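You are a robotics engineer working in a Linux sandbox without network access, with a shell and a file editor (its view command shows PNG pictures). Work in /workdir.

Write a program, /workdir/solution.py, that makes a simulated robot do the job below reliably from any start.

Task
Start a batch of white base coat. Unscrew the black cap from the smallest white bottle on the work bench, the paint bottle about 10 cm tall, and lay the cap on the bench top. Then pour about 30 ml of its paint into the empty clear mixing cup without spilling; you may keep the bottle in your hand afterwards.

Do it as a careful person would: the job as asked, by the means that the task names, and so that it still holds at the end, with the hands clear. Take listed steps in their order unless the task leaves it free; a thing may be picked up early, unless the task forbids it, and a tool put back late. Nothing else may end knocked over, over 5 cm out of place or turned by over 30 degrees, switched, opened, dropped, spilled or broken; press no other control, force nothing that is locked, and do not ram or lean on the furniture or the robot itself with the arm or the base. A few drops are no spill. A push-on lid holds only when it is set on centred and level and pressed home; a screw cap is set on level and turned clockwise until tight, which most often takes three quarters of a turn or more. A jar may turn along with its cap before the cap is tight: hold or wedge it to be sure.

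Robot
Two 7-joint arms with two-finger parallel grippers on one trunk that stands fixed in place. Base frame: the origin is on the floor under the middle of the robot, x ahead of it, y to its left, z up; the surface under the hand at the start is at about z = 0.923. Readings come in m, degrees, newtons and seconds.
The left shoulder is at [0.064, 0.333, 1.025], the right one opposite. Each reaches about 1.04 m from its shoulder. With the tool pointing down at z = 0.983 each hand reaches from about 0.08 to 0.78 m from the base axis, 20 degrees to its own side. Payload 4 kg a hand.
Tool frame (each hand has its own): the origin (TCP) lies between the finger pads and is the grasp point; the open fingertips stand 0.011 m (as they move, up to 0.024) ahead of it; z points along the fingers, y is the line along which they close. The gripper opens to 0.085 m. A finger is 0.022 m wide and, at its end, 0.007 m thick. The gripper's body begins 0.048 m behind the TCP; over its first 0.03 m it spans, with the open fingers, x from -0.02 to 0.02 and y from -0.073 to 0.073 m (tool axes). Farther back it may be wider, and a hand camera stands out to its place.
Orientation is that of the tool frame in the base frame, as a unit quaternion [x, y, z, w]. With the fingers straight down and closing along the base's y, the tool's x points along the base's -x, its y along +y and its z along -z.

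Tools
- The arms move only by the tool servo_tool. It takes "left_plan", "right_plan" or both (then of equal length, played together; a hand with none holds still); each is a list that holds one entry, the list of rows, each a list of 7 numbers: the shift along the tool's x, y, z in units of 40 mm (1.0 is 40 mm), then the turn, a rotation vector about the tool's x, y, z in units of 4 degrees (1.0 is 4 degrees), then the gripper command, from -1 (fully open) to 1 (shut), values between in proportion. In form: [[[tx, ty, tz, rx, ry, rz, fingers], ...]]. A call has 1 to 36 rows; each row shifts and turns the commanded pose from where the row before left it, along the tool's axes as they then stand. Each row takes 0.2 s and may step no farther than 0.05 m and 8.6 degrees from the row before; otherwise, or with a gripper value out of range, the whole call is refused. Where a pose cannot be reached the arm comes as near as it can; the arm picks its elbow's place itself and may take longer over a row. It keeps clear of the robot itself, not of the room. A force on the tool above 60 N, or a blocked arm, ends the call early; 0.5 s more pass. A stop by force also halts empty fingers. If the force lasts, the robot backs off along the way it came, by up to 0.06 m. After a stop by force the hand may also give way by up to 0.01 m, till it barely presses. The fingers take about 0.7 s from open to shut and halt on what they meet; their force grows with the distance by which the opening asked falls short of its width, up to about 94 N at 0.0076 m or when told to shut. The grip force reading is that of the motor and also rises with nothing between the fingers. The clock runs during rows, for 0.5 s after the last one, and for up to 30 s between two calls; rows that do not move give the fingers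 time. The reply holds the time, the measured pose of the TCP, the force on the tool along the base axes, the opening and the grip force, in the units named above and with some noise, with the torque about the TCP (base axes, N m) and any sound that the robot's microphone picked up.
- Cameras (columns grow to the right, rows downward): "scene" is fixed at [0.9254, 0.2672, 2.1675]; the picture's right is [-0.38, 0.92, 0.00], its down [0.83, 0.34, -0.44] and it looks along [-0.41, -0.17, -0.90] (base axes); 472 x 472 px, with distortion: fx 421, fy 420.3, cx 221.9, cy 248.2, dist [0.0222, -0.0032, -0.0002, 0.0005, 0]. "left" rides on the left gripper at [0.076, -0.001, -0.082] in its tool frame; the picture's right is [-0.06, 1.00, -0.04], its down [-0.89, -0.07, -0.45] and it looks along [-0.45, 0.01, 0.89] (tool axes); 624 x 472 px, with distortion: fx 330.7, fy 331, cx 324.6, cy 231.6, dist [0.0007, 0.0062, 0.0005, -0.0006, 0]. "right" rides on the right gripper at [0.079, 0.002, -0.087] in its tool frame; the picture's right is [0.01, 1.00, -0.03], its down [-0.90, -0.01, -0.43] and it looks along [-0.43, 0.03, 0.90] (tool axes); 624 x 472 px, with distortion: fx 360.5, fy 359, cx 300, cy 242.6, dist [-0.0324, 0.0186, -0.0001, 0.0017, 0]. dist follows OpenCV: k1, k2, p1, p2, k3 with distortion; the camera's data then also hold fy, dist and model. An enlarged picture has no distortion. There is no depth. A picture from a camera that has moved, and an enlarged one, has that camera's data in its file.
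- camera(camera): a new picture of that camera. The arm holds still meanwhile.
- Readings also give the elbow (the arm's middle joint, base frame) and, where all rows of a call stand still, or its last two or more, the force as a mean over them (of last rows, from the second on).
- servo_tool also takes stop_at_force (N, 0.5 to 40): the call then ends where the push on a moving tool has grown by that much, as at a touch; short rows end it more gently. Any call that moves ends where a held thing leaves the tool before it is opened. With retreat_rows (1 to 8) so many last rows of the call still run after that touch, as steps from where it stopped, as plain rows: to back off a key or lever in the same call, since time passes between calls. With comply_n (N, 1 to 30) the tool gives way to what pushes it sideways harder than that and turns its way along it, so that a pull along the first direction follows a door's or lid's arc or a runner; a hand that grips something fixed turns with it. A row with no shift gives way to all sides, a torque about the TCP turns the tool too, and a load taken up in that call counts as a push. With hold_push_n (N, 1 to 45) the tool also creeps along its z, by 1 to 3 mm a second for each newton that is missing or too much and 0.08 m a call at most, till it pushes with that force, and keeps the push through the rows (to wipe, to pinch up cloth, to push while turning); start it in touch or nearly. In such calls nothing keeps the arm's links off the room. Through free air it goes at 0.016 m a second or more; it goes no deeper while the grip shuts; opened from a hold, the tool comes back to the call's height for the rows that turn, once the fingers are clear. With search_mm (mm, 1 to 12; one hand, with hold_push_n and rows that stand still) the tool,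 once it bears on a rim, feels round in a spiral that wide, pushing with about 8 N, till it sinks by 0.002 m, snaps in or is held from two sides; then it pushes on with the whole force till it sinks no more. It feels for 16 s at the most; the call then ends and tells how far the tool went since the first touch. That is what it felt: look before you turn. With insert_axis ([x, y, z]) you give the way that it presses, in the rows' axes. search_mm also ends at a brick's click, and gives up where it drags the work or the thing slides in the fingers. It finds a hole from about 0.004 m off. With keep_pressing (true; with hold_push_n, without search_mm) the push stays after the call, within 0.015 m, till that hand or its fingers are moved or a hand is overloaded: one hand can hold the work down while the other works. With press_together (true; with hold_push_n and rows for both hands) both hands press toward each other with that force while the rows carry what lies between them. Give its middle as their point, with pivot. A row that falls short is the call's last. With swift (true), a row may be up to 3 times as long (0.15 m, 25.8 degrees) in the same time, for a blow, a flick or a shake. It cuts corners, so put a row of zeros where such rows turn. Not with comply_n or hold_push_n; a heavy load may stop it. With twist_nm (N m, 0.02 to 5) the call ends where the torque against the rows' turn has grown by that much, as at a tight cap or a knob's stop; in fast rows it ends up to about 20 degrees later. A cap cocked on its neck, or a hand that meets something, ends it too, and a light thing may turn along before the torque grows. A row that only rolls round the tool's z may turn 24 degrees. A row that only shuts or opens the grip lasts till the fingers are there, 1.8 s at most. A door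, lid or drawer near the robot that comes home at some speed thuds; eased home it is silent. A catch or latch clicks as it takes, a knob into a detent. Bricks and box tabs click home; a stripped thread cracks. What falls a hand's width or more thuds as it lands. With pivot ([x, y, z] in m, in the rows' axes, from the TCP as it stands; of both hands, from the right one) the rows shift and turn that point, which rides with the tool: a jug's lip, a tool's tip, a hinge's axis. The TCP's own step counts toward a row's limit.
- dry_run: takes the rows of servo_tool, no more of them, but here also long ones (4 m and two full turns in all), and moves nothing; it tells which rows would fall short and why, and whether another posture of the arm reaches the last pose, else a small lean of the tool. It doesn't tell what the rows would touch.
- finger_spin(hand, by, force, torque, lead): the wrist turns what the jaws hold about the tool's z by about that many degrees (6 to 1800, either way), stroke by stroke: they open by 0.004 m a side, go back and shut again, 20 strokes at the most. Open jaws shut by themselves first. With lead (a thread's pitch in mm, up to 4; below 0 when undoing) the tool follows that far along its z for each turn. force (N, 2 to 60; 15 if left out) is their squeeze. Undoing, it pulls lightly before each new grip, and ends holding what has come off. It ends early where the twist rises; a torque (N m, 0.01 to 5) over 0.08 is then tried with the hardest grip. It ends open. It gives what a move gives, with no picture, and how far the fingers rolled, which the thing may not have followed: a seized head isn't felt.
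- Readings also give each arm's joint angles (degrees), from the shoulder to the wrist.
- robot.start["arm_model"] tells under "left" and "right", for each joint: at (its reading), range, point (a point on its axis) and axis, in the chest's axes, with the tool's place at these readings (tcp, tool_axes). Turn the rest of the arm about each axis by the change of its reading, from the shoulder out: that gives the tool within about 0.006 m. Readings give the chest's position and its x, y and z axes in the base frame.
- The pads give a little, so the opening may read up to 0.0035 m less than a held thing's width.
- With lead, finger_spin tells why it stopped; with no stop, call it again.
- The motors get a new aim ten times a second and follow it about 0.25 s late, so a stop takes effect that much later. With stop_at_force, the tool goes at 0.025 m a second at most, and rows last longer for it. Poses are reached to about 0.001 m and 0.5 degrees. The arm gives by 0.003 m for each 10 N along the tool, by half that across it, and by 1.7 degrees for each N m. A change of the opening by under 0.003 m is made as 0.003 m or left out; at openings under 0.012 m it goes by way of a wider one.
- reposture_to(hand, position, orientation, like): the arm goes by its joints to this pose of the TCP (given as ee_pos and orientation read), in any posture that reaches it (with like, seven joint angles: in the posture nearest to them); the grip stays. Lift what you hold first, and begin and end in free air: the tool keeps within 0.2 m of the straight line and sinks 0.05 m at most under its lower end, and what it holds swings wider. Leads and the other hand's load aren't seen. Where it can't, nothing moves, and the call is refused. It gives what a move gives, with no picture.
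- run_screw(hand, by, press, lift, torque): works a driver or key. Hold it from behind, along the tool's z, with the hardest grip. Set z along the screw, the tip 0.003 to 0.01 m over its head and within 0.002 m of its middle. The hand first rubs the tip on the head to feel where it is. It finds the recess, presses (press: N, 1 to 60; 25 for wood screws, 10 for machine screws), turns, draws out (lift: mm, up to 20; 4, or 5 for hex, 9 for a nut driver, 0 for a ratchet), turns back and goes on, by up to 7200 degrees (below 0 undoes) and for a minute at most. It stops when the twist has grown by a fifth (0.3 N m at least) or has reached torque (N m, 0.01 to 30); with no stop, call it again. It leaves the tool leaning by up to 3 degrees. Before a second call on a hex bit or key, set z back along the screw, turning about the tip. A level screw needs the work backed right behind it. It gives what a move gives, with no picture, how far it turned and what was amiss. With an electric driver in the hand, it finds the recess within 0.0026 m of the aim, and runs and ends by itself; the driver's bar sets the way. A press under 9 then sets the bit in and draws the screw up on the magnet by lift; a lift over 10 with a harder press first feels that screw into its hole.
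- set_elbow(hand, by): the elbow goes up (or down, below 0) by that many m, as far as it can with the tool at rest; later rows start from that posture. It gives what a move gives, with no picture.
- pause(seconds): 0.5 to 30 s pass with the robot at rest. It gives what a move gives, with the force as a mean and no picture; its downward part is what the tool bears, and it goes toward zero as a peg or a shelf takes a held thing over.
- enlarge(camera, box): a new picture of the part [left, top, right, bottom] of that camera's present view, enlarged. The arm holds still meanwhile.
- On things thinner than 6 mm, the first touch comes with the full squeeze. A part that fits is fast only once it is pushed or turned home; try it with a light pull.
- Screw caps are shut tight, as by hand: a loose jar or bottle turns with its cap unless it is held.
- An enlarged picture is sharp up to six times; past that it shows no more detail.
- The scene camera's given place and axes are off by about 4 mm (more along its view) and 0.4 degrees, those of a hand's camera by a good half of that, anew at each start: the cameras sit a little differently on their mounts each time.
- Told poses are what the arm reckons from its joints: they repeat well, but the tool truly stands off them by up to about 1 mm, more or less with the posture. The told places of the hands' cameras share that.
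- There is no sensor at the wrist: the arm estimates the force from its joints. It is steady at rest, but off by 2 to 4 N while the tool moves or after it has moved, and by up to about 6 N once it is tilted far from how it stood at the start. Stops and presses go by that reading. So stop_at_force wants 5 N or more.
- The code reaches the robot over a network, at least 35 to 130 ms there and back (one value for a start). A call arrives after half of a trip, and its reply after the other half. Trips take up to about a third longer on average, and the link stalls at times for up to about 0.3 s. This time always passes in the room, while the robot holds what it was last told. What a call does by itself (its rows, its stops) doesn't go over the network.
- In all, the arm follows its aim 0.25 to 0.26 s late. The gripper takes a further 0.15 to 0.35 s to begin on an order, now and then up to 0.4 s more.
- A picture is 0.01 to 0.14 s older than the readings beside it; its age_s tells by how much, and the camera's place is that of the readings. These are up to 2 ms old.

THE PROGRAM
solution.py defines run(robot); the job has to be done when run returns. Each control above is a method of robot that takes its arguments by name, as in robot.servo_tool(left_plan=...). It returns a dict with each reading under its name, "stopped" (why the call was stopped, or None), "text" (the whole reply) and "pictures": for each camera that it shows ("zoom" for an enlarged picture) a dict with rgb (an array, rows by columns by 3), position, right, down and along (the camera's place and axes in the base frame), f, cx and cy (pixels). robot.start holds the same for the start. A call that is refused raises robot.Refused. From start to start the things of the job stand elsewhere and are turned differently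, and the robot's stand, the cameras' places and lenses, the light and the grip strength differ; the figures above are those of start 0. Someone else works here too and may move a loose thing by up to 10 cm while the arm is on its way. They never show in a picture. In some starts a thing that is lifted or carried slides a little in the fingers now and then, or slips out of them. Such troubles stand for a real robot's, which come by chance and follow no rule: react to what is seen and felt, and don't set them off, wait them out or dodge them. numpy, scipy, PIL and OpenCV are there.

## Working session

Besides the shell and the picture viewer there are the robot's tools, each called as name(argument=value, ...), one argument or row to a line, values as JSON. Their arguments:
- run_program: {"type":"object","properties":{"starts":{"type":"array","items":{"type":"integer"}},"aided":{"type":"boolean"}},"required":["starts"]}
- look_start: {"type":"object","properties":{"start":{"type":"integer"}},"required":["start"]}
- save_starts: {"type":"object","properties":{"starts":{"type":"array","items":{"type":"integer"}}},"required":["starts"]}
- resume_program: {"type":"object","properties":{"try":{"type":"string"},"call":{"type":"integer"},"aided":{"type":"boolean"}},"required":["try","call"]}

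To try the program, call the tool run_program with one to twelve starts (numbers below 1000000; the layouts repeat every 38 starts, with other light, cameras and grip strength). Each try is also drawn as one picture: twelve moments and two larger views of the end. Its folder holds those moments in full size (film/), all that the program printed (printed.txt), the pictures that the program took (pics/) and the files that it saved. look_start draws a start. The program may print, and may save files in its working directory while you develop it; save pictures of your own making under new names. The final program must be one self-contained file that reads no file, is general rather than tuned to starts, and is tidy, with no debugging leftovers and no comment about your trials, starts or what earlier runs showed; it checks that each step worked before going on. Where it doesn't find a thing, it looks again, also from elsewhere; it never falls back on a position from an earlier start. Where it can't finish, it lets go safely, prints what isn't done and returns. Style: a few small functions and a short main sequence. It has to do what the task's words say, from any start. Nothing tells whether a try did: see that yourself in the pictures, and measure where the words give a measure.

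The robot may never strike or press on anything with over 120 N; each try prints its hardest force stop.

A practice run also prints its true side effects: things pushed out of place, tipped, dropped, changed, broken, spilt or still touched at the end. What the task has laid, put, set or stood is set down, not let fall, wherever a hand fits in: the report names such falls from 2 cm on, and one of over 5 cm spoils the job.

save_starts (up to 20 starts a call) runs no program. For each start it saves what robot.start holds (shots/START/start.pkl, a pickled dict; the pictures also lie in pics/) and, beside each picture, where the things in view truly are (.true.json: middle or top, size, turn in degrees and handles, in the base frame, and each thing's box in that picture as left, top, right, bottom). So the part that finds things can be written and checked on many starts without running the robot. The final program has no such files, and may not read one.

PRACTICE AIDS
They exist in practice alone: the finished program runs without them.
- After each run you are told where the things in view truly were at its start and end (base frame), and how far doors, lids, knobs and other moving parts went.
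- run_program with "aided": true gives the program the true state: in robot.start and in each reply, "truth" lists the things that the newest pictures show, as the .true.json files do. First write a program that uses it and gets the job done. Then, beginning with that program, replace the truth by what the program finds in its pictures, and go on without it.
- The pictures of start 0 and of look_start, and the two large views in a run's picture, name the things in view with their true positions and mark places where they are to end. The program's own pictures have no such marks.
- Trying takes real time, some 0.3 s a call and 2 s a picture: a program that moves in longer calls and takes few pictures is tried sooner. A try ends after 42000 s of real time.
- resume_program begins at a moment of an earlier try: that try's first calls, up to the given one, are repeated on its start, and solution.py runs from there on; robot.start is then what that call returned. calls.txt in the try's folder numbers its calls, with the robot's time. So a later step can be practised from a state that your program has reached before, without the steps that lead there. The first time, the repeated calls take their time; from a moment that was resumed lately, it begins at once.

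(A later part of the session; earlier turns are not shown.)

```bash
cd /workdir && cat build.sh && wc -l src/*.py dev/harness.py && cat src/a_base.py src/b_vision.py
```

```text
#!/bin/sh
cd /workdir; cat src/?_*.py "$@" > solution.py; python3 -m py_compile solution.py; rm -rf __pycache__
  104 src/a_base.py
  256 src/b_vision.py
  201 src/c_robot.py
   95 src/d_plan.py
  213 src/e_job.py
   40 dev/harness.py
  909 total
"""Uncap the small white paint bottle, lay the cap on the bench and pour 30 ml into the cup.

One hand lifts the bottle by its cap and passes it to the other. It then unscrews the cap, lays
it down and watches the level in the cup while the other hand pours. Lengths are in metres,
angles in degrees, poses are 4 x 4 matrices, and a thing's place is the middle of its foot.
"""
from contextlib import suppress
from functools import partial
from itertools import product

import cv2
import numpy as np
from scipy import ndimage
from scipy.optimize import least_squares
from scipy.spatial.transform import Rotation

WANTED_ML, ML_PER_DEGREE = 30.0, 3.2
UP = np.array([0.0, 0.0, 1.0])
OPEN, AJAR = 0.085, 0.048
CAMERA_PLACE = np.array([0.078, 0.0, -0.084])  # in the tool frame
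ROUGH_BENCH_Z = 0.92
LEAST_ROOM, AMPLE_ROOM = 0.006, 0.028

BOTTLE_RADIUS, BOTTLE_HEIGHT, NECK_RADIUS = 0.018, 0.097, 0.009
CAP_RADIUS, CAP_TOP_RADIUS, CAP_HEIGHT, CAP_MIDDLE = 0.0125, 0.01205, 0.017, 0.0915
RIM_RADIUS, RIM_HEIGHT, FOOT_RADIUS = 0.0407, 0.0814, 0.02895
FLOOR_RADIUS, FLOOR_HEIGHT, WALL_SLOPE = 0.0298, 0.0023, 0.102
BOTTLE_PROFILE, CAP_PROFILE = [0.018] + [0.02] * 5 + [0.018, 0.013], [0.013] * 2
BODY_GRIP = 0.030  # height of the pouring hand's TCP over the bottle's foot
FINGER_SHADOW = 0.005  # fingers on the cap make it look so much longer

DRY_TILT = 68  # nothing runs out of the bottle yet
TILTS = (0, 25, 45, 60, DRY_TILT, 75, 90, 105)
LIP_OVER_RIM = (0.3, 0.25, 0.2, 0.12, 0.06, 0.044, 0.026, 0.026)

DOWNWARD_POSTURE = [15, 0, 0, 60, 0, 90, -10]
SIDEWAYS_POSTURE = [0, 29, 0, 129, 87, -88, -22]
LOOKOUTS = [(0.34, 0.13, 1.30, 65), (0.62, 0.14, 1.30, 52),  # x, y to the hand's side, z, dip
            (0.54, 0.30, 1.36, 52), (0.43, 0.28, 1.36, 58)]


class Failed(Exception):
    """A step could not be done."""


class Lost(Failed):
    """A thing is not where it was thought to be, so it has to be looked for again."""


# ---------------------------------------------------------------- geometry

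def unit(vector):
    return np.asarray(vector, float) / np.linalg.norm(vector)


def heading(azimuth, elevation=0.0):
    a, e = np.radians([azimuth, elevation])
    return np.array([np.cos(a) * np.cos(e), np.sin(a) * np.cos(e), np.sin(e)])


def pointing(position, azimuth, dip):
    """Tool pose with the fingers dipped below the level, closing level, the camera on top."""
    z, x = heading(azimuth, -dip), heading(azimuth, 90 - dip)
    return np.vstack([np.column_stack([x, np.cross(z, x), z, position]), [0, 0, 0, 1]])


def shifted(pose, offset):
    moved = pose.copy()
    moved[:3, 3] += offset
    return moved


def backed(pose, distance):
    return shifted(pose, -distance * pose[:3, 2])


def placed(pose, points):
    return points @ pose[:3, :3].T + pose[:3, 3]


def turned(pose, rotation_vector, centre):
    turn = np.eye(4)
    turn[:3, :3] = Rotation.from_rotvec(rotation_vector, degrees=True).as_matrix()
    turn[:3, 3] = centre - turn[:3, :3] @ centre
    return turn @ pose


def subdivided(path, step, turn):
    """The path with poses put in, so that none is over a step or a turn from the last."""
    poses = [path[0]]
    for a, b in zip(path, path[1:]):
        shift = b[:3, 3] - a[:3, 3]
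        spin = Rotation.from_matrix(b[:3, :3] @ a[:3, :3].T).as_rotvec(degrees=True)
        count = int(np.ceil(max(np.linalg.norm(shift) / step, np.linalg.norm(spin) / turn)))
        poses += [shifted(turned(a, spin * k / count, a[:3, 3]), shift * k / count)
                  for k in range(1, count + 1)]
    return poses


def ring(centre, radius, count=90):
    angle = np.linspace(0, 2 * np.pi, count, endpoint=False)
    return centre + radius * np.column_stack([np.cos(angle), np.sin(angle), 0 * angle])


# ---------------------------------------------------------------- pictures

def project(picture, points):
    offset = points - picture["position"]
    depth = np.maximum(offset @ picture["along"], 0.01)
    x, y = offset @ picture["right"] / depth, offset @ picture["down"] / depth
    k1, k2, p1, p2, k3 = picture.get("dist", np.zeros(5))
    r2 = np.minimum(x * x + y * y, 2.0)
    gain = 1 + r2 * (k1 + r2 * (k2 + r2 * k3)) + 2 * (p1 * y + p2 * x)
    return np.stack([picture["f"] * (x * gain + p2 * r2) + picture["cx"],
                     picture.get("fy", picture["f"]) * (y * gain + p1 * r2) + picture["cy"]], -1)


def pixels_per_mm(picture, point):
    return picture["f"] / ((point - picture["position"]) @ picture["along"]) / 1000


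def sample(image, pixels, outside=0.0):
    return ndimage.map_coordinates(image, [pixels[..., 1], pixels[..., 0]], order=1, cval=outside)


def smoothed(picture, sigma):
    return cv2.GaussianBlur(picture["rgb"].astype(np.float32), (0, 0), max(sigma, 0.5)) + 10


def brightness(picture, sigma):
    return np.log(smoothed(picture, sigma).max(-1))


def paleness(picture, sigma):
    """Log of blue over red: low on the tan bench, in light or shade, and high on white things."""
    rgb = smoothed(picture, sigma)
    return np.log(rgb[..., 2] / rgb[..., 0])


def outward(outline):
    """Unit normals of a closed outline in a picture."""
    along = np.roll(outline, -1, 0) - np.roll(outline, 1, 0)
    normals = along[:, ::-1] * [1, -1] / np.linalg.norm(along, axis=1, keepdims=True)
    return normals * np.sign(np.sum((outline - outline.mean(0)) * normals))


def facing(picture, place):
    """For each point of a ring round the place: from 1 on the camera's side to -1 opposite."""
    return ring(0, 1) @ unit((picture["position"] - place) * [1, 1, 0])


# ---------------------------------------------------------------- measuring from close by

def fit_outlines(picture, place, outlines, strength):
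    """Move the place till its outlines lie on the strongest lines; also the share that does."""
    scale = pixels_per_mm(picture, place)
    for reach_mm in (9, 6, 4, 2, 2):
        drawn = project(picture, place + outlines)
        normals = np.array([outward(outline) for outline in drawn])
        offsets = np.linspace(-reach_mm, reach_mm, 61) * scale
        best = strength(drawn + offsets[:, None, None, None] * normals).argmax(0)
        found = drawn + offsets[best][..., None] * normals

        def misses_mm(guess):
            return np.sum((project(picture, guess + outlines) - found) * normals, -1).ravel() / scale

        fit = least_squares(misses_mm, place, loss="cauchy", f_scale=0.3, x_scale=0.001)
        place = fit.x
    return place, np.mean(np.abs(fit.fun) < 0.4)


def fit_dark_outlines(picture, place, outlines):
    light = brightness(picture, 0.3 * pixels_per_mm(picture, place))
    return fit_outlines(picture, place, outlines, lambda pixels: np.gradient(sample(light, pixels), axis=0))


def camera_error(picture, pose):
    """How far off, in tool axes, the camera sees its own open fingertips; zero if unclear."""
    edges = np.vstack([np.linspace([-0.011, OPEN / 2, -0.011], [-0.011, OPEN / 2, 0.006], 20),
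                       np.linspace([-0.006, OPEN / 2, 0.011], [0.006, OPEN / 2, 0.011], 20)])
    tips = np.array([edges, edges * [1, -1, 1]]) @ pose[:3, :3].T
    tcp, share = fit_dark_outlines(picture, pose[:3, 3], tips)
    return (tcp - pose[:3, 3]) @ pose[:3, :3] * (share > 0.9)


def fit_cap(picture, middle):
    """From right above only the top's edge shows dark; from aslant the whole silhouette does."""
    top = ring((CAP_HEIGHT / 2 - 0.001) * UP, CAP_TOP_RADIUS)
    silhouette = np.where(facing(picture, middle)[:, None] > 0.3, top * [1, 1, -1.07], top)
    fits = [fit_dark_outlines(picture, middle + rise * UP, outline[None])
            for outline in (top, silhouette) for rise in (0, -0.012, 0.012)]
    return max(fits, key=lambda fit: fit[1])


def fit_cup(picture, foot):
    scale = pixels_per_mm(picture, foot)
    ridges = paleness(picture, 0.8 * scale) - paleness(picture, 2 * scale)
    rings = np.array([ring(RIM_HEIGHT * UP, RIM_RADIUS), ring(0.001 * UP, FOOT_RADIUS)])
    fits = [fit_outlines(picture, guess, rings, lambda pixels: sample(ridges, pixels))
            for guess in (foot, *ring(foot, 0.006, 6))]
    return max(fits, key=lambda fit: fit[1])


def slide_seen(picture, foot):
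    """How far the upright bottle hangs below that foot, going by the lower edge of its cap."""
    slides = np.arange(-0.015, 0.035, 0.0005)
    edge = ring(foot + (CAP_MIDDLE - CAP_HEIGHT / 2) * UP, CAP_RADIUS)[facing(picture, foot) > 0.7]
    light = np.exp(sample(brightness(picture, 1.0), project(picture, edge - slides[:, None, None] * UP)))
    unlettered = ndimage.grey_closing(light.mean(1), 20)
    return slides[ndimage.gaussian_filter1d(unlettered, 4, order=1).argmax()]


def paint_ml(picture, foot):
    """The paint in the cup, going by the near and the far edge of its surface."""
    scale = pixels_per_mm(picture, foot)
    pale, side = paleness(picture, 0.25 * scale), facing(picture, foot)
    depths = np.arange(0, 0.022, 0.0001)
    radii = FLOOR_RADIUS + WALL_SLOPE * depths
    volumes = 1e6 * np.pi / 3 * depths * (FLOOR_RADIUS ** 2 + FLOOR_RADIUS * radii + radii ** 2)
    contrasts = []
    for depth, radius in zip(depths, radii):
        edge = project(picture, ring(foot + (FLOOR_HEIGHT + depth) * UP, radius))
        across = 0.5 * scale * outward(edge)
        step = np.clip(sample(pale, edge - across) - sample(pale, edge + across), -0.15, 0.15)
        contrasts.append([step[side > 0.4].mean(), step[side < -0.4].mean()])
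    return volumes[np.argmax(contrasts, 0)].mean() if np.max(contrasts, 0).min() > 0.03 else 0.0


# ---------------------------------------------------------------- surveying the bench

def floor_plan(cell, z=0.0):
    return np.mgrid[0.2:1.0:cell, -0.5:0.5:cell, 0:1].T[0] + np.multiply.outer(z, [[UP]])


def pixel_maps(picture, pose):
    """What each pixel of a hand camera's picture is like; NaN where the fingers hide the view."""
    rgb, pale = smoothed(picture, 1.0), paleness(picture, 2.5)
    ahead = project(picture, np.mgrid[0.3:0.85:0.01, -0.3:0.3:0.01, 0:1].T + ROUGH_BENCH_Z * UP)
    tints = sample(pale, ahead, np.nan)
    warmest = ahead[tints < np.nanpercentile(tints, 10) + 0.07]
    bench = [np.median(sample(channel, warmest)) for channel in cv2.split(rgb)]
    light = rgb.max(-1) / bench[0]
    dark = np.clip((0.75 - light) / 0.25, 0, 1)
    maps = {"light": light,
            "bare": (np.ptp(np.log(rgb / bench), axis=-1) < 0.1) & (light > 0.6),
            "blob": ndimage.gaussian_filter(dark, 5) - ndimage.gaussian_filter(dark, 16),
            "ridge": np.clip((paleness(picture, 1.0) - pale) / 0.015, -1, 1)}
    hidden = np.zeros(light.shape, np.uint8)
    for sphere in finger_spheres(OPEN):
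        centre = placed(pose, sphere[:3])
        radius = 850 * sphere[3] * pixels_per_mm(picture, centre)
        cv2.circle(hidden, project(picture, centre).astype(int).tolist(), int(radius), 1, -1)
    return {key: np.where(hidden, np.nan, image).astype(np.float32) for key, image in maps.items()}


class Survey:
    """Pictures of the bench from several places, and what they agree on."""

    def __init__(self, views):
        self.views = views

    def each(self, key, points):
        return np.array([sample(view[key], project(view, points), np.nan) for view in self.views])

    def mean(self, key, points, least=1):
        values = self.each(key, points)
        return np.nansum(values, 0) / np.maximum(np.isfinite(values).sum(0), least)

    def black(self, points):
        light = self.each("light", points)
        return ((light < 0.42).sum(0) >= 2) & ~(light > 0.68).any(0) | (self.mean("blob", points, 3) > 0.42)

    def bare_spots(self, z):
        plan = floor_plan(0.004, z)
        room = 0.004 * ndimage.distance_transform_edt(np.pad(self.mean("bare", plan) > 0.4, 1))
        return plan[::5, ::5][room[1:-1:5, 1:-1:5] > 0.055]

    def bench_top(self):
        bare = self.mean("bare", floor_plan(0.004, ROUGH_BENCH_Z), 2) > 0.6
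        bare = np.uint8(ndimage.binary_opening(bare, iterations=5))
        hull = cv2.fillConvexPoly(bare, cv2.convexHull(cv2.findNonZero(bare)), 1)
        return ndimage.binary_erosion(hull, iterations=4)

    def capped_things(self):
        """Rows of x, y and top for whatever stands on the bench and has a black part."""
        space = floor_plan(0.004, ROUGH_BENCH_Z + np.arange(0.008, 0.24, 0.008))
        gaps = np.cumsum(self.mean("bare", space), 0) > 1.5
        tops = (space[..., 2] * (self.black(space) & ~gaps)).max(0) * self.bench_top()
        tops *= ndimage.binary_opening(tops > ROUGH_BENCH_Z + 0.065)
        things = []
        while tops.any():
            apex = space[0][tops == tops.max()][0]
            near = (np.linalg.norm(space[0] - apex, axis=-1) < 0.045) & (tops > 0)
            things.append([*space[0][near].mean(0)[:2], tops.max()])
            tops[near] = 0
        return np.reshape(things, (-1, 3))

    def best_cap(self, points):
        score = self.mean("blob", points, 3) * self.black(points)
        return points[score == score.max()][0], score.max()

    def bottle(self, things):
        """The foot of the short thing that has the clearest black cap on a white body."""
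        around = np.mgrid[-0.012:0.013:0.002, -0.012:0.013:0.002, -0.04:0:0.002].T
        best, foot = 0.5, None
        for top in things[things[:, 2] < ROUGH_BENCH_Z + 0.14]:
            cap, score = self.best_cap(top + around)
            body = cap - np.outer(np.arange(0.025, 0.08, 0.005), UP)
            white = (self.each("light", body) > 0.55) & (self.each("bare", body) < 0.5)
            score *= min(4 * white.sum() / np.isfinite(self.each("light", body)).sum(), 1.5)
            if score > best:
                best, foot = score, cap - CAP_MIDDLE * UP
        if foot is None:
            raise Lost("the paint bottle is not to be seen")
        return foot

    def cup(self, z):
        """The foot of the clearest pale ring of the size and at the height of the cup's rim."""
        radii = 0.002 * np.hypot(*np.mgrid[-23:24, -23:24])
        rim = np.clip(1 - np.abs(radii - RIM_RADIUS) / 0.0015, 0, 1)
        feet = floor_plan(0.002, z + np.array([-0.007, 0, 0.007]))
        ridges = self.each("ridge", feet + RIM_HEIGHT * UP)
        votes = [[ndimage.maximum_filter(cv2.filter2D(layer, -1, rim / rim.sum()), 3) for layer in view]
                 for view in np.nan_to_num(ridges)]
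        score = np.sum(votes, 0) / np.maximum(np.isfinite(ridges).sum(0), 3)
        if score.max() < 0.42:
            raise Lost("the mixing cup is not to be seen")
        return feet[score == score.max()][0]

    def loose_cap(self, z):
        """The middle of a cap that lies on the bench or on something flat."""
        space = floor_plan(0.004, z + np.arange(0.008, 0.04, 0.004))
        low = ~ndimage.binary_dilation(self.black(floor_plan(0.004, z + 0.075)), iterations=8)
        middle, score = self.best_cap(space[:, self.bench_top() & low])
        if score < 0.35:
            raise Lost("the cap is not to be seen")
        return middle


class Bench:
    """Where things stand, as last seen."""

    def __init__(self, survey):
        things = survey.capped_things()
        self.bottle = survey.bottle(things)
        self.z = self.bottle[2]
        self.cup = survey.cup(self.z)
        self.spots = survey.bare_spots(self.z)
        self.bystanders = [(x, y, 0.033, 0, top - 0.005) for x, y, top in things
                           if np.hypot(*(self.bottle[:2] - [x, y])) > 0.025]

    @property
    def obstacles(self):
        return self.bystanders + [(*self.cup[:2], RIM_RADIUS + 0.002, 0, self.z + RIM_HEIGHT)]

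    def spots_near(self, point):
        order = np.argsort(np.linalg.norm(self.spots - point, axis=1))
        return [np.array([x, y, self.z]) for x, y, _ in self.spots[order]]
```

```bash
cd /workdir && cat src/c_robot.py src/d_plan.py
```

```text
# ---------------------------------------------------------------- keeping clear

def finger_spheres(gap):
    """Rows of x, y, z, radius in the tool frame."""
    finger = [(0, gap / 2 + 0.003, 0.012, 0.013), (0, gap / 2 + 0.008, -0.015, 0.02),
              (0, gap / 4 + 0.03, -0.05, 0.026)]
    return np.vstack([finger, np.multiply(finger, [1, -1, 1, 1])])


def hand_spheres(gap):
    """Spheres that cover the fingers, the gripper's body, the camera and the wrist."""
    return np.vstack([finger_spheres(gap), (0.082, 0, -0.092, 0.027), (0, 0, -0.31, 0.07),
                      [(0, y, -0.08, 0.028) for y in (-0.04, 0.04)],
                      [(0.055, y, -0.155, 0.03) for y in (-0.025, 0.025)],
                      [(0, 0, z, 0.05) for z in (-0.11, -0.15, -0.19, -0.23, -0.27)]])


def held_spheres(pose, foot, radii):
    """Spheres, in the frame of a tool at that pose, up the axis of a thing standing at foot."""
    axis = foot + np.outer(0.0125 * np.arange(len(radii)), UP)
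    return np.column_stack([placed(np.linalg.inv(pose), axis), radii])


def as_cylinders(poses, spheres):
    """Upright cylinders (x, y, radius, bottom, top) round the spheres of a hand at those poses."""
    return [(x, y, radius, z - radius, z + radius) for pose in poses
            for (x, y, z), radius in zip(placed(pose, spheres[:, :3]), spheres[:, 3])]


def clearance(path, spheres, cylinders):
    """The least distance between the spheres, carried along the path, and the cylinders."""
    centres = np.array([placed(pose, spheres[:, :3]) for pose in subdivided(path, 0.02, 6)])
    x, y, z = centres.transpose(2, 0, 1)[..., None]
    cx, cy, radius, bottom, top = np.reshape(cylinders, (-1, 5)).T
    aside = np.maximum(np.hypot(x - cx, y - cy) - radius, 0)
    over = np.maximum(np.maximum(z - top, bottom - z), 0)
    return (np.hypot(aside, over) - spheres[:, 3:]).min(initial=1.0)


def route(start, goal, spheres, cylinders):
    """The lowest way up, across and down to the goal that keeps clear."""
    needed = min(0.04, *(clearance([end], spheres, cylinders) - 0.002 for end in (start, goal)))
    for height in np.arange(ROUGH_BENCH_Z, ROUGH_BENCH_Z + 0.4, 0.03):
        path = [shifted(end, max(height - end[2, 3], 0) * UP) for end in (start, goal)] + [goal]
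        if clearance([start, *path], spheres, cylinders) >= needed:
            break
    return path


def feasible(hand, plans):
    """The results of the plans (room, path, result) in reach: roomy ones in order, then tight ones."""
    tight = []
    for room, path, result in plans:
        room = room if hand.at_ease(path) else min(room, AMPLE_ROOM / 2)
        if room >= AMPLE_ROOM and hand.reaches(path):
            yield result
        if LEAST_ROOM < room < AMPLE_ROOM:
            tight.append((room, path, result))
    for _, path, result in sorted(tight, key=lambda plan: -plan[0]):
        if hand.reaches(path):
            yield result


def first(results, purpose):
    for result in results:
        return result
    raise Failed(f"there is no clear way to {purpose}")


# ---------------------------------------------------------------- the robot

class Hand:
    """One arm with its gripper and camera. Both hands share one dict of latest readings."""

    def __init__(self, robot, name, readings):
        self.robot, self.name, self.readings = robot, name, readings
        self.side = 1 if name == "left" else -1
        self.shoulder = np.array([0.064, 0.333 * self.side, 1.025])
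        self.camera_error = np.zeros(3)
        self.opening = OPEN
        self.load = None

    def call(self, tool, **arguments):
        reply = getattr(self.robot, tool)(**arguments)
        self.readings.update(reply)
        return reply

    @property
    def pose(self):
        pose = np.eye(4)
        pose[:3, :3] = Rotation.from_quat(self.readings[self.name + "_orientation"]).as_matrix()
        pose[:3, 3] = self.readings[self.name + "_ee_pos"]
        return pose

    @property
    def gap(self):
        return self.readings[self.name + "_finger_gap"]

    @property
    def laden(self):
        return self.load is not None and self.gap > self.opening + 0.002

    @property
    def foot(self):
        """The place of what the hand holds."""
        return placed(self.pose, self.load[0, :3])

    @property
    def spheres(self):
        return np.vstack([hand_spheres(self.gap)] + ([self.load] if self.laden else []))

    @property
    def cylinders(self):
        return as_cylinders([self.pose], self.spheres)

    def bearing(self, point):
        x, y, _ = point - self.shoulder
        return np.degrees(np.arctan2(y, x))

    def at_ease(self, path):
        """Whether the wrist keeps to where the arm is neither folded up nor stretched out."""
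        x, y, z = np.transpose([backed(pose, 0.31)[:3, 3] - self.shoulder for pose in path])
        reach = np.linalg.norm([x, y, z], axis=0)
        return np.hypot(x, y).min() > 0.19 and reach.min() > 0.3 and reach.max() < 0.71

    def rows(self, path, step, turn):
        poses = subdivided([self.pose, *path], step, turn)
        steps = [np.linalg.inv(a) @ b for a, b in zip(poses, poses[1:])] or [np.eye(4)] * 2
        return [[*(s[:3, 3] / 0.04).tolist(),
                 *(Rotation.from_matrix(s[:3, :3]).as_rotvec(degrees=True) / 4).tolist(),
                 1 - 2 * self.opening / OPEN] for s in steps]

    def reaches(self, path):
        plan = {self.name + "_plan": [self.rows(path, 1.0, 60)]}
        return "every row is in reach" in self.call("dry_run", **plan)["text"]

    def move(self, path, step=0.025, turn=5.0, **options):
        """Go through the poses. Returns why the arm was stopped, or None."""
        rows = self.rows(path, step, turn)
        for begin in range(0, len(rows), 36):
            plan = {self.name + "_plan": [rows[begin:begin + 36]]}
            stopped = self.call("servo_tool", **plan, **options)["stopped"]
            if self.load is not None and (not self.laden or "left the tool" in str(stopped)):
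                self.load = None
                raise Lost(f"the {self.name} hand has lost what it held")
            if stopped:
                return stopped
        return None

    def is_at(self, pose):
        miss = np.abs(self.pose - pose)
        return miss[:3, 3].max() < 0.005 and miss.max() < 0.05

    def go(self, path, **options):
        stopped = self.move(path, **options)
        if not stopped and not self.is_at(path[-1]):
            stopped = self.move(path[-1:], **options)
        if stopped or not self.is_at(path[-1]):
            raise Failed(f"the {self.name} hand did not arrive ({stopped or 'out of reach'})")

    def travel(self, goal, cylinders):
        self.go(route(self.pose, goal, self.spheres, cylinders))
        self.raise_elbow()

    def withdraw(self):
        """Open, back off from whatever is between the fingers, and rise over the things on the bench."""
        self.grip(OPEN)
        clear = backed(self.pose, 0.07 if self.pose[2, 3] < ROUGH_BENCH_Z + 0.26 else 0)
        self.move([clear, shifted(clear, max(ROUGH_BENCH_Z + 0.33 - clear[2, 3], 0) * UP)])

    def raise_elbow(self):
        if self.readings[self.name + "_elbow"][2] < self.shoulder[2] + 0.2:
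            self.call("set_elbow", hand=self.name, by=0.15)

    def take_posture(self, pose, joints):
        self.call("reposture_to", hand=self.name, position=pose[:3, 3].tolist(), like=joints,
                  orientation=Rotation.from_matrix(pose[:3, :3]).as_quat().tolist())

    def grip(self, opening, load=None):
        """Set the fingers. With the spheres of a load, check from now on that they hold it."""
        self.opening, self.load = opening, load
        self.move([])

    def corrected(self, picture):
        return {**picture, "position": picture["position"] - self.pose[:3, :3] @ self.camera_error}

    def picture(self):
        picture = self.call("camera", camera=self.name)["pictures"][self.name]
        if self.opening == OPEN and not self.camera_error.any():
            self.camera_error = camera_error(picture, self.pose)
        return self.corrected(picture)

    def close_up(self, picture, point, span):
        """Enlarge the present view, of which picture was taken, around a point."""
        half = 500 * span * pixels_per_mm(picture, point)
        size = np.array(picture["rgb"].shape[1::-1])
        middle = np.clip(project(picture, point), 0, size)
        box = np.clip([middle - half, middle + half], 0, size).astype(int).ravel().tolist()
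        return self.corrected(self.call("enlarge", camera=self.name, box=box)["pictures"]["zoom"])


# ---------------------------------------------------------------- planning

def cap_grasp(middle, azimuth=0.0, dip=90.0):
    return backed(pointing(middle + 0.0005 * UP, azimuth, dip), 0.016)


def body_grasp(hand, foot):
    return pointing(foot + BODY_GRIP * UP, -90 * hand.side, 0)


def bottle_hand_spheres():
    bottle = held_spheres(pointing(BODY_GRIP * UP, 0, 0), np.zeros(3), BOTTLE_PROFILE)
    return np.vstack([hand_spheres(2 * BOTTLE_RADIUS - 0.003), bottle])


def pour_pose(cup, azimuth, swing, tilt):
    """The holder's pose with the bottle's lip over the middle of the cup, lower as it tilts."""
    towards = heading(azimuth + swing)
    lip = cup + (RIM_HEIGHT + np.interp(tilt, TILTS, LIP_OVER_RIM)) * UP
    upright = pointing(lip - NECK_RADIUS * towards - (BOTTLE_HEIGHT - BODY_GRIP) * UP, azimuth, 0)
    return turned(upright, tilt * np.cross(UP, towards), lip)


def meeting_place(capper, holder, bench):
    """Where the cap is to be for both hands to work on the bottle: over bare bench, if that can be."""
    def cost(foot):
        above, beside = backed(cap_grasp(foot + CAP_MIDDLE * UP), 0.04), body_grasp(holder, foot)
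        room = min(clearance([backed(beside, 0.15), beside], hand_spheres(OPEN), bench.bystanders),
                   clearance([above], np.array([[0, 0, 0, 0.11]]), bench.bystanders))
        off_bare = np.linalg.norm((bench.spots - foot)[:, :2], axis=1).min(initial=1.0)
        return (100 * max(AMPLE_ROOM - room, 0) + 10 * (not capper.at_ease([above]))
                + off_bare + 0.2 * np.linalg.norm(foot - bench.bottle))

    feet = [np.array([x, y * capper.side, bench.z + 0.13])
            for x in np.arange(0.38, 0.51, 0.02) for y in np.arange(-0.06, 0.13, 0.02)]
    return min(feet, key=cost) + CAP_MIDDLE * UP


def ways_to_take(hand, middle, obstacles, destination, dips=(75, 60, 50, 90, 40)):
    for dip, yaw in product(dips, (0, 30, -30, 60, -60, 90, -90)):
        grasp = cap_grasp(middle, hand.bearing(middle) + yaw, dip)
        way = route(hand.pose, backed(grasp, 0.07), hand.spheres, obstacles)
        yield (clearance([hand.pose, *way, grasp], hand.spheres, obstacles),
               [*way, grasp, way[-1], cap_grasp(destination, 0, dip)], (way, grasp, dip))


def ways_to_set_down(hand, bench, obstacles):
    spheres = np.vstack([hand_spheres(AJAR), hand.load])
    for spot, yaw in product(bench.spots_near(hand.foot)[:60], (-30, 20, -80)):
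        rest = shifted(turned(hand.pose, yaw * hand.side * UP, hand.foot), spot - hand.foot)
        way = route(hand.pose, shifted(rest, 0.06 * UP), spheres, obstacles) + [rest]
        yield clearance([hand.pose, *way], spheres, obstacles), way, way


def ways_to_pour(holder, bench):
    spheres = bottle_hand_spheres()
    for yaw, swing in product((20, 0, 40, 60, -20, 80, 100, 30, 50, 70), (-30, 30, 0, -50, 50, -15, -70, 70)):
        aim = holder.bearing(bench.cup) - yaw * holder.side, swing * holder.side
        way = [pour_pose(bench.cup, *aim, tilt) for tilt in TILTS]
        over_rim = clearance(way, spheres, bench.obstacles[-1:])
        yield min(clearance(way, spheres, bench.bystanders), 2.5 * over_rim), way, (way, aim)


def ways_to_watch(watcher, holder, bench, pouring):
    """Ways to poses from which the camera looks into the cup's side, clear of the pour."""
    busy = as_cylinders(subdivided([holder.pose, *pouring], 0.1, 30), holder.spheres)
    blinds = bench.bystanders + as_cylinders(pouring[-3:-1], holder.spheres)
    obstacles = bench.obstacles + holder.cylinders
    for squint, distance, yaw in product((0, 22, -22), (0.31, 0.38, 0.46), (40, 25, 55, 10, 70, -5, 85, -20)):
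        azimuth = watcher.bearing(bench.cup) - yaw * watcher.side
        eye = bench.cup - distance * heading(azimuth, -40)
        post = pointing(eye, azimuth + squint, 26)
        post[:3, 3] = placed(post, -CAMERA_PLACE)
        way = route(watcher.pose, post, watcher.spheres, obstacles)
        sight = np.linspace([*bench.cup + 0.01 * UP, 0.03], [*eye, 0], 20)
        yield min(clearance([watcher.pose, *way], watcher.spheres, obstacles),
                  clearance([post], watcher.spheres, busy),
                  clearance([np.eye(4)], sight, blinds) + 0.02), way, way


def share_out(hands, bench):
    """The hands as capper and holder, whichever way round leaves more room."""
    def most_room(hand, plans):
        return max((room for room, path, _ in plans if hand.at_ease(path)), default=0)

    def merit(pair):
        capper, holder = pair
        middle, meeting = bench.bottle + CAP_MIDDLE * UP, meeting_place(capper, holder, bench)
        return (min(most_room(capper, ways_to_take(capper, middle, bench.obstacles, meeting)),
                    most_room(holder, ways_to_pour(holder, bench)), AMPLE_ROOM),
                capper.side * bench.bottle[1])

    return max(hands, hands[::-1], key=merit)
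```

```bash
cd /workdir && cat src/e_job.py dev/harness.py
```

```text
# ---------------------------------------------------------------- the steps of the job

def look_around(hands, shift):
    """Survey the bench with empty hands from the lookouts, shifted ahead, outward and up by so much."""
    def lookouts(hand):
        places = (np.array(LOOKOUTS)[:, :3] + shift) * [1, hand.side, 1]
        return [pointing(place, hand.bearing(place) / 2, dip) for place, (*_, dip) in zip(places, LOOKOUTS)]

    for hand in sorted(hands, key=lambda hand: hand.side * hand.pose[1, 3]):
        hand.withdraw()
        hand.take_posture(lookouts(hand)[0], DOWNWARD_POSTURE)
    views = []
    for hand in hands:
        for pose in lookouts(hand):
            hand.move([pose])
            picture = hand.picture()
            views.append({**picture, **pixel_maps(picture, hand.pose)})
    return Survey(views)


def close_in(hand, middle, plans, what):
    """Put the open fingers round the cap that is about there. Returns its middle and the dip."""
    way, grasp, dip = first(feasible(hand, plans), "take the " + what)
    found = middle
    for path in (way, [grasp]):
        hand.go([shifted(pose, found - middle) for pose in path])
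        found, share = fit_cap(hand.picture(), found)
        if share < 0.65 or np.linalg.norm(found - middle) > 0.025:
            raise Lost(f"the {what} is no longer where it was seen")
    hand.go([shifted(grasp, found - middle)])
    return found, dip


def lift_bottle(capper, holder, bench):
    middle, meeting = bench.bottle + CAP_MIDDLE * UP, meeting_place(capper, holder, bench)
    obstacles = bench.obstacles + holder.cylinders
    middle, dip = close_in(capper, middle, ways_to_take(capper, middle, obstacles, meeting), "bottle")
    bench.z = middle[2] - CAP_MIDDLE
    capper.grip(0, held_spheres(capper.pose, middle - CAP_MIDDLE * UP, BOTTLE_PROFILE))
    capper.go([shifted(capper.pose, 0.015 * UP), backed(capper.pose, 0.07)], step=0.015)
    capper.travel(cap_grasp(meeting, 0, dip), obstacles)


def hand_over(capper, holder, bench):
    holder.travel(backed(body_grasp(holder, capper.foot), 0.1), bench.obstacles + capper.cylinders)
    foot = capper.foot - max(slide_seen(holder.picture(), capper.foot) - FINGER_SHADOW, 0) * UP
    grasp = body_grasp(holder, foot)
    holder.go([backed(grasp, 0.05), grasp])
    holder.grip(0.027, held_spheres(grasp, foot, BOTTLE_PROFILE))
    capper.grip(AJAR)


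def take_bottle(hands):
    """Get the bottle into one hand, held from the side. Returns the free hand, that one and the bench."""
    for shift in ([0, 0, 0], [0.03, 0.02, -0.02], [0.06, -0.02, -0.04], [0, 0.04, 0]):
        try:
            bench = Bench(look_around(hands, shift))
            capper, holder = share_out(hands, bench)
            ready = pointing([0.38, 0.26 * holder.side, ROUGH_BENCH_Z + 0.36], -100 * holder.side, 0)
            holder.take_posture(ready, SIDEWAYS_POSTURE)
            lift_bottle(capper, holder, bench)
            hand_over(capper, holder, bench)
            return capper, holder, bench
        except Lost as trouble:
            print(f"Looking again: {trouble}.")
    raise Failed("the paint bottle could not be taken")


def unscrew(capper, holder):
    """Ends with the cap off the bottle, and in the capper's fingers unless it slipped out."""
    for _ in range(4):
        capper.grip(AJAR)
        above = backed(cap_grasp(holder.foot + CAP_MIDDLE * UP), 0.04)
        capper.go([above])
        middle = holder.foot + (CAP_MIDDLE - slide_seen(holder.picture(), holder.foot)) * UP
        grasp = backed(cap_grasp(middle), 0.001)
        capper.go([grasp])
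        capper.grip(2 * NECK_RADIUS + 0.002)
        if capper.gap < 2 * CAP_RADIUS - 0.003:
            capper.go([above])
            return
        reply = capper.call("finger_spin", hand=capper.name, by=-1080, force=40, lead=-3, torque=2)
        if not holder.laden:
            raise Failed("the bottle slipped out while its cap was turned")
        if "still held" in str(reply["stopped"]):
            with suppress(Lost):
                capper.grip(0, held_spheres(grasp, middle - CAP_HEIGHT / 2 * UP, CAP_PROFILE))
                capper.go([backed(capper.pose, 0.035), above])
            return
    raise Failed("the cap does not come off")


def set_down(hand, bench, obstacles):
    """Lower what the hand holds on to a bare spot till it touches, and let go. Returns the spot."""
    *way, rest = first(feasible(hand, ways_to_set_down(hand, bench, obstacles)), "set it down")
    hand.go(way + [shifted(rest, 0.018 * UP)])
    if not hand.move([shifted(rest, -0.012 * UP)], step=0.002, stop_at_force=6):
        raise Failed("the bench top was not felt")
    spot = np.array([*hand.foot[:2], bench.z])
    hand.grip(AJAR)
    hand.go(way[-1:])
    return spot


def look_again(hand, holder, bench, find):
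    """Move the bottle out of the view and search the bench with the free hand."""
    hand.withdraw()
    aside = body_grasp(holder, np.array([0.38, 0.3 * holder.side, bench.z + 0.25]))
    holder.travel(aside, bench.obstacles + hand.cylinders)
    for shift in ([0.02, -0.15, -0.03], [0, 0, 0]):
        with suppress(Lost):
            return find(look_around([hand], shift), bench.z)
    return find(look_around([hand], [0, -0.22, -0.05]), bench.z)


def pick_up_cap(capper, holder, bench):
    seen = look_again(capper, holder, bench, Survey.loose_cap)
    plans = ways_to_take(capper, seen, bench.obstacles + holder.cylinders, seen + 0.07 * UP, dips=[90])
    middle, _ = close_in(capper, seen, plans, "cap")
    capper.grip(0, held_spheres(capper.pose, middle - CAP_HEIGHT / 2 * UP, CAP_PROFILE))
    capper.go([cap_grasp(middle + 0.07 * UP)])


def lay_cap(capper, holder, bench):
    holder.go([backed(holder.pose, 0.15)], step=0.015)
    for _ in range(3):
        try:
            if not capper.laden:
                pick_up_cap(capper, holder, bench)
            middle = set_down(capper, bench, bench.obstacles + holder.cylinders) + CAP_HEIGHT / 2 * UP
            found, share = fit_cap(capper.picture(), middle)
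            if share > 0.5 and np.linalg.norm(found - middle) < 0.015:
                return
        except Lost as trouble:
            print(f"Looking again: {trouble}.")
    raise Failed("the cap could not be laid down")


def dose(holder, pose_at, level):
    """Tilt by degrees till the level is right. Ripples hide the level, so the last steps rest."""
    tilt, ml = DRY_TILT, level()
    holder.go([pose_at(less) for less in TILTS if less <= tilt], step=0.01, turn=2)
    while ml < WANTED_ML - 1.5:
        tilt += min(2.0, (WANTED_ML - ml) / ML_PER_DEGREE)
        if tilt > TILTS[-1]:
            raise Failed(f"only {ml:.0f} ml are seen in the cup")
        holder.go([pose_at(tilt)], step=0.01, turn=2)
        holder.call("pause", seconds=1.5)
        ml = max(ml, level())
        if ml > WANTED_ML - 15:
            holder.go([pose_at(tilt - 8)], step=0.01, turn=2)
            holder.call("pause", seconds=3)
            ml = level()
    return ml


def pour_at_cup(holder, watcher, bench):
    def close_up():
        return watcher.close_up(view, bench.cup + 0.05 * UP, 0.15)

    def level():
        picture = close_up()
        if np.linalg.norm(fit_cup(picture, cup)[0] - cup) > 0.006:
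            raise Lost("the cup has been moved")
        return paint_ml(picture, cup)

    aside = pointing([0.48, 0.33 * watcher.side, bench.z + 0.33], 0, 60)
    watcher.travel(aside, bench.obstacles + holder.cylinders)
    holder.go([shifted(holder.pose, (pour_pose(bench.cup, 0, 0, 0) - holder.pose)[2, 3] * UP)], step=0.015)
    plans = ((pouring, aim, watching) for pouring, aim in feasible(holder, ways_to_pour(holder, bench))
             for watching in feasible(watcher, ways_to_watch(watcher, holder, bench, pouring)))
    pouring, aim, watching = first(plans, "pour and watch the cup")
    watcher.go(watching)
    watcher.raise_elbow()
    holder.go(pouring[:1], step=0.015, turn=3)
    holder.raise_elbow()
    view = watcher.picture()
    cup, share = fit_cup(close_up(), np.array([*bench.cup[:2], bench.z]))
    if share < 0.42 or abs(cup[2] - bench.z) > 0.01:
        raise Lost("the cup is no longer where it was seen")
    pose_at = partial(pour_pose, cup, *aim)
    try:
        return dose(holder, pose_at, level)
    finally:
        tilt = np.degrees(np.arccos(np.clip(holder.pose[2, 0], -1, 1)))
        holder.go([pose_at(less) for less in TILTS[::-1] if less <= tilt], step=0.01, turn=2)


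def pour(holder, watcher, bench):
    for _ in range(2):
        try:
            return pour_at_cup(holder, watcher, bench)
        except Lost as trouble:
            if not holder.laden:
                raise
            print(f"Looking again: {trouble}.")
            bench.cup = look_again(watcher, holder, bench, Survey.cup)
    return pour_at_cup(holder, watcher, bench)


def run(robot):
    readings = dict(robot.start)
    hands = [Hand(robot, name, readings) for name in ("left", "right")]
    to_do = ["unscrew the cap", "lay the cap on the bench", "pour the paint"]
    try:
        capper, holder, bench = take_bottle(hands)
        unscrew(capper, holder)
        to_do.pop(0)
        lay_cap(capper, holder, bench)
        to_do.pop(0)
        print(f"Done: the cap lies on the bench and the cup holds {pour(holder, capper, bench):.0f} ml.")
    except (Failed, robot.Refused) as trouble:
        print(f"Not done: {', '.join(to_do)}; {trouble}.")


# ======== dev harness
np.set_printoptions(precision=4,suppress=True,linewidth=200,legacy='1.25')
_R={}
def log(*a):
    with open('log.txt','a') as f: print(round(_R.get('r',{}).get('time',0),1),*a,file=f)
def _wrap(name,owner=None,show=lambda r:r):
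    f=getattr(owner,name) if owner else globals()[name]
    def g(*a,**k):
        try: r=f(*a,**k)
        except Exception as e: log(name,'RAISED',repr(e)); raise
        log(name,show(r)); return r
    setattr(owner,name,g) if owner else globals().__setitem__(name,g)
for _n in ('camera_error','fit_cap','fit_cup','slide_seen','paint_ml','meeting_place','close_in','set_down','hand_over','unscrew'): _wrap(_n)
for _n in ('bottle','cup','loose_cap'): _wrap(_n,Survey)
_wrap('capped_things',Survey,lambda r:r.round(3).tolist())
_call=Hand.call
def _c(self,tool,**k):
    _R['r']=self.readings; r=_call(self,tool,**k)
    if tool not in ('dry_run','camera','enlarge','pause'):
        log('   ',tool,self.name,self.pose[:3,3],'tilt',round(np.degrees(np.arccos(min(self.pose[2,0],1))),1),'gap',self.gap,np.round(self.readings[self.name+'_joint angles']).astype(int),'elbow',self.readings[self.name+'_elbow'][2],r.get('stopped') or '')
    return r
Hand.call=_c
_feasible=feasible
def feasible(hand,plans):
    def p():
        for room,path,res in plans:
            L=plans.gi_frame.f_locals; yield room,path,(res,{k:L[k] for k in ('dip','yaw','swing','squint','distance') if k in L},round(float(room),3),bool(hand.at_ease(path)))
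    for res,*info in _feasible(hand,p()): log('choose',plans.__name__,hand.name,info); yield res
import json as _json, pickle as _pickle
_T={}; _V=[]
_pic=Hand.picture
def _p(self):
    p=_pic(self)
    for t in self.readings.get('truth',[]):
        _T.setdefault(t['name'],t)
    log('  truth',[(t['name'][:8],t['centre'],t.get('tilt')) for t in self.readings.get('truth',[]) if t['name'] in ('white paint bottle','mixing cup')])
    _V.append((self.name,self.pose,self.camera_error,p['position'])); _pickle.dump(_V,open('poses.pkl','wb')); _json.dump(_T,open('seen.json','w')); return p
Hand.picture=_p
```

```bash
cd /workdir && ./build.sh dev/harness.py && ls runs
```

```text
002_start0
003_start0
004_start0
005_start0
006_start1
006_start2
006_start3
007_start10
007_start11
007_start12
007_start13
007_start14
007_start15
007_start4
007_start5
007_start6
007_start7
007_start8
007_start9
008_start8
009_start8
010_start14
010_start2
```

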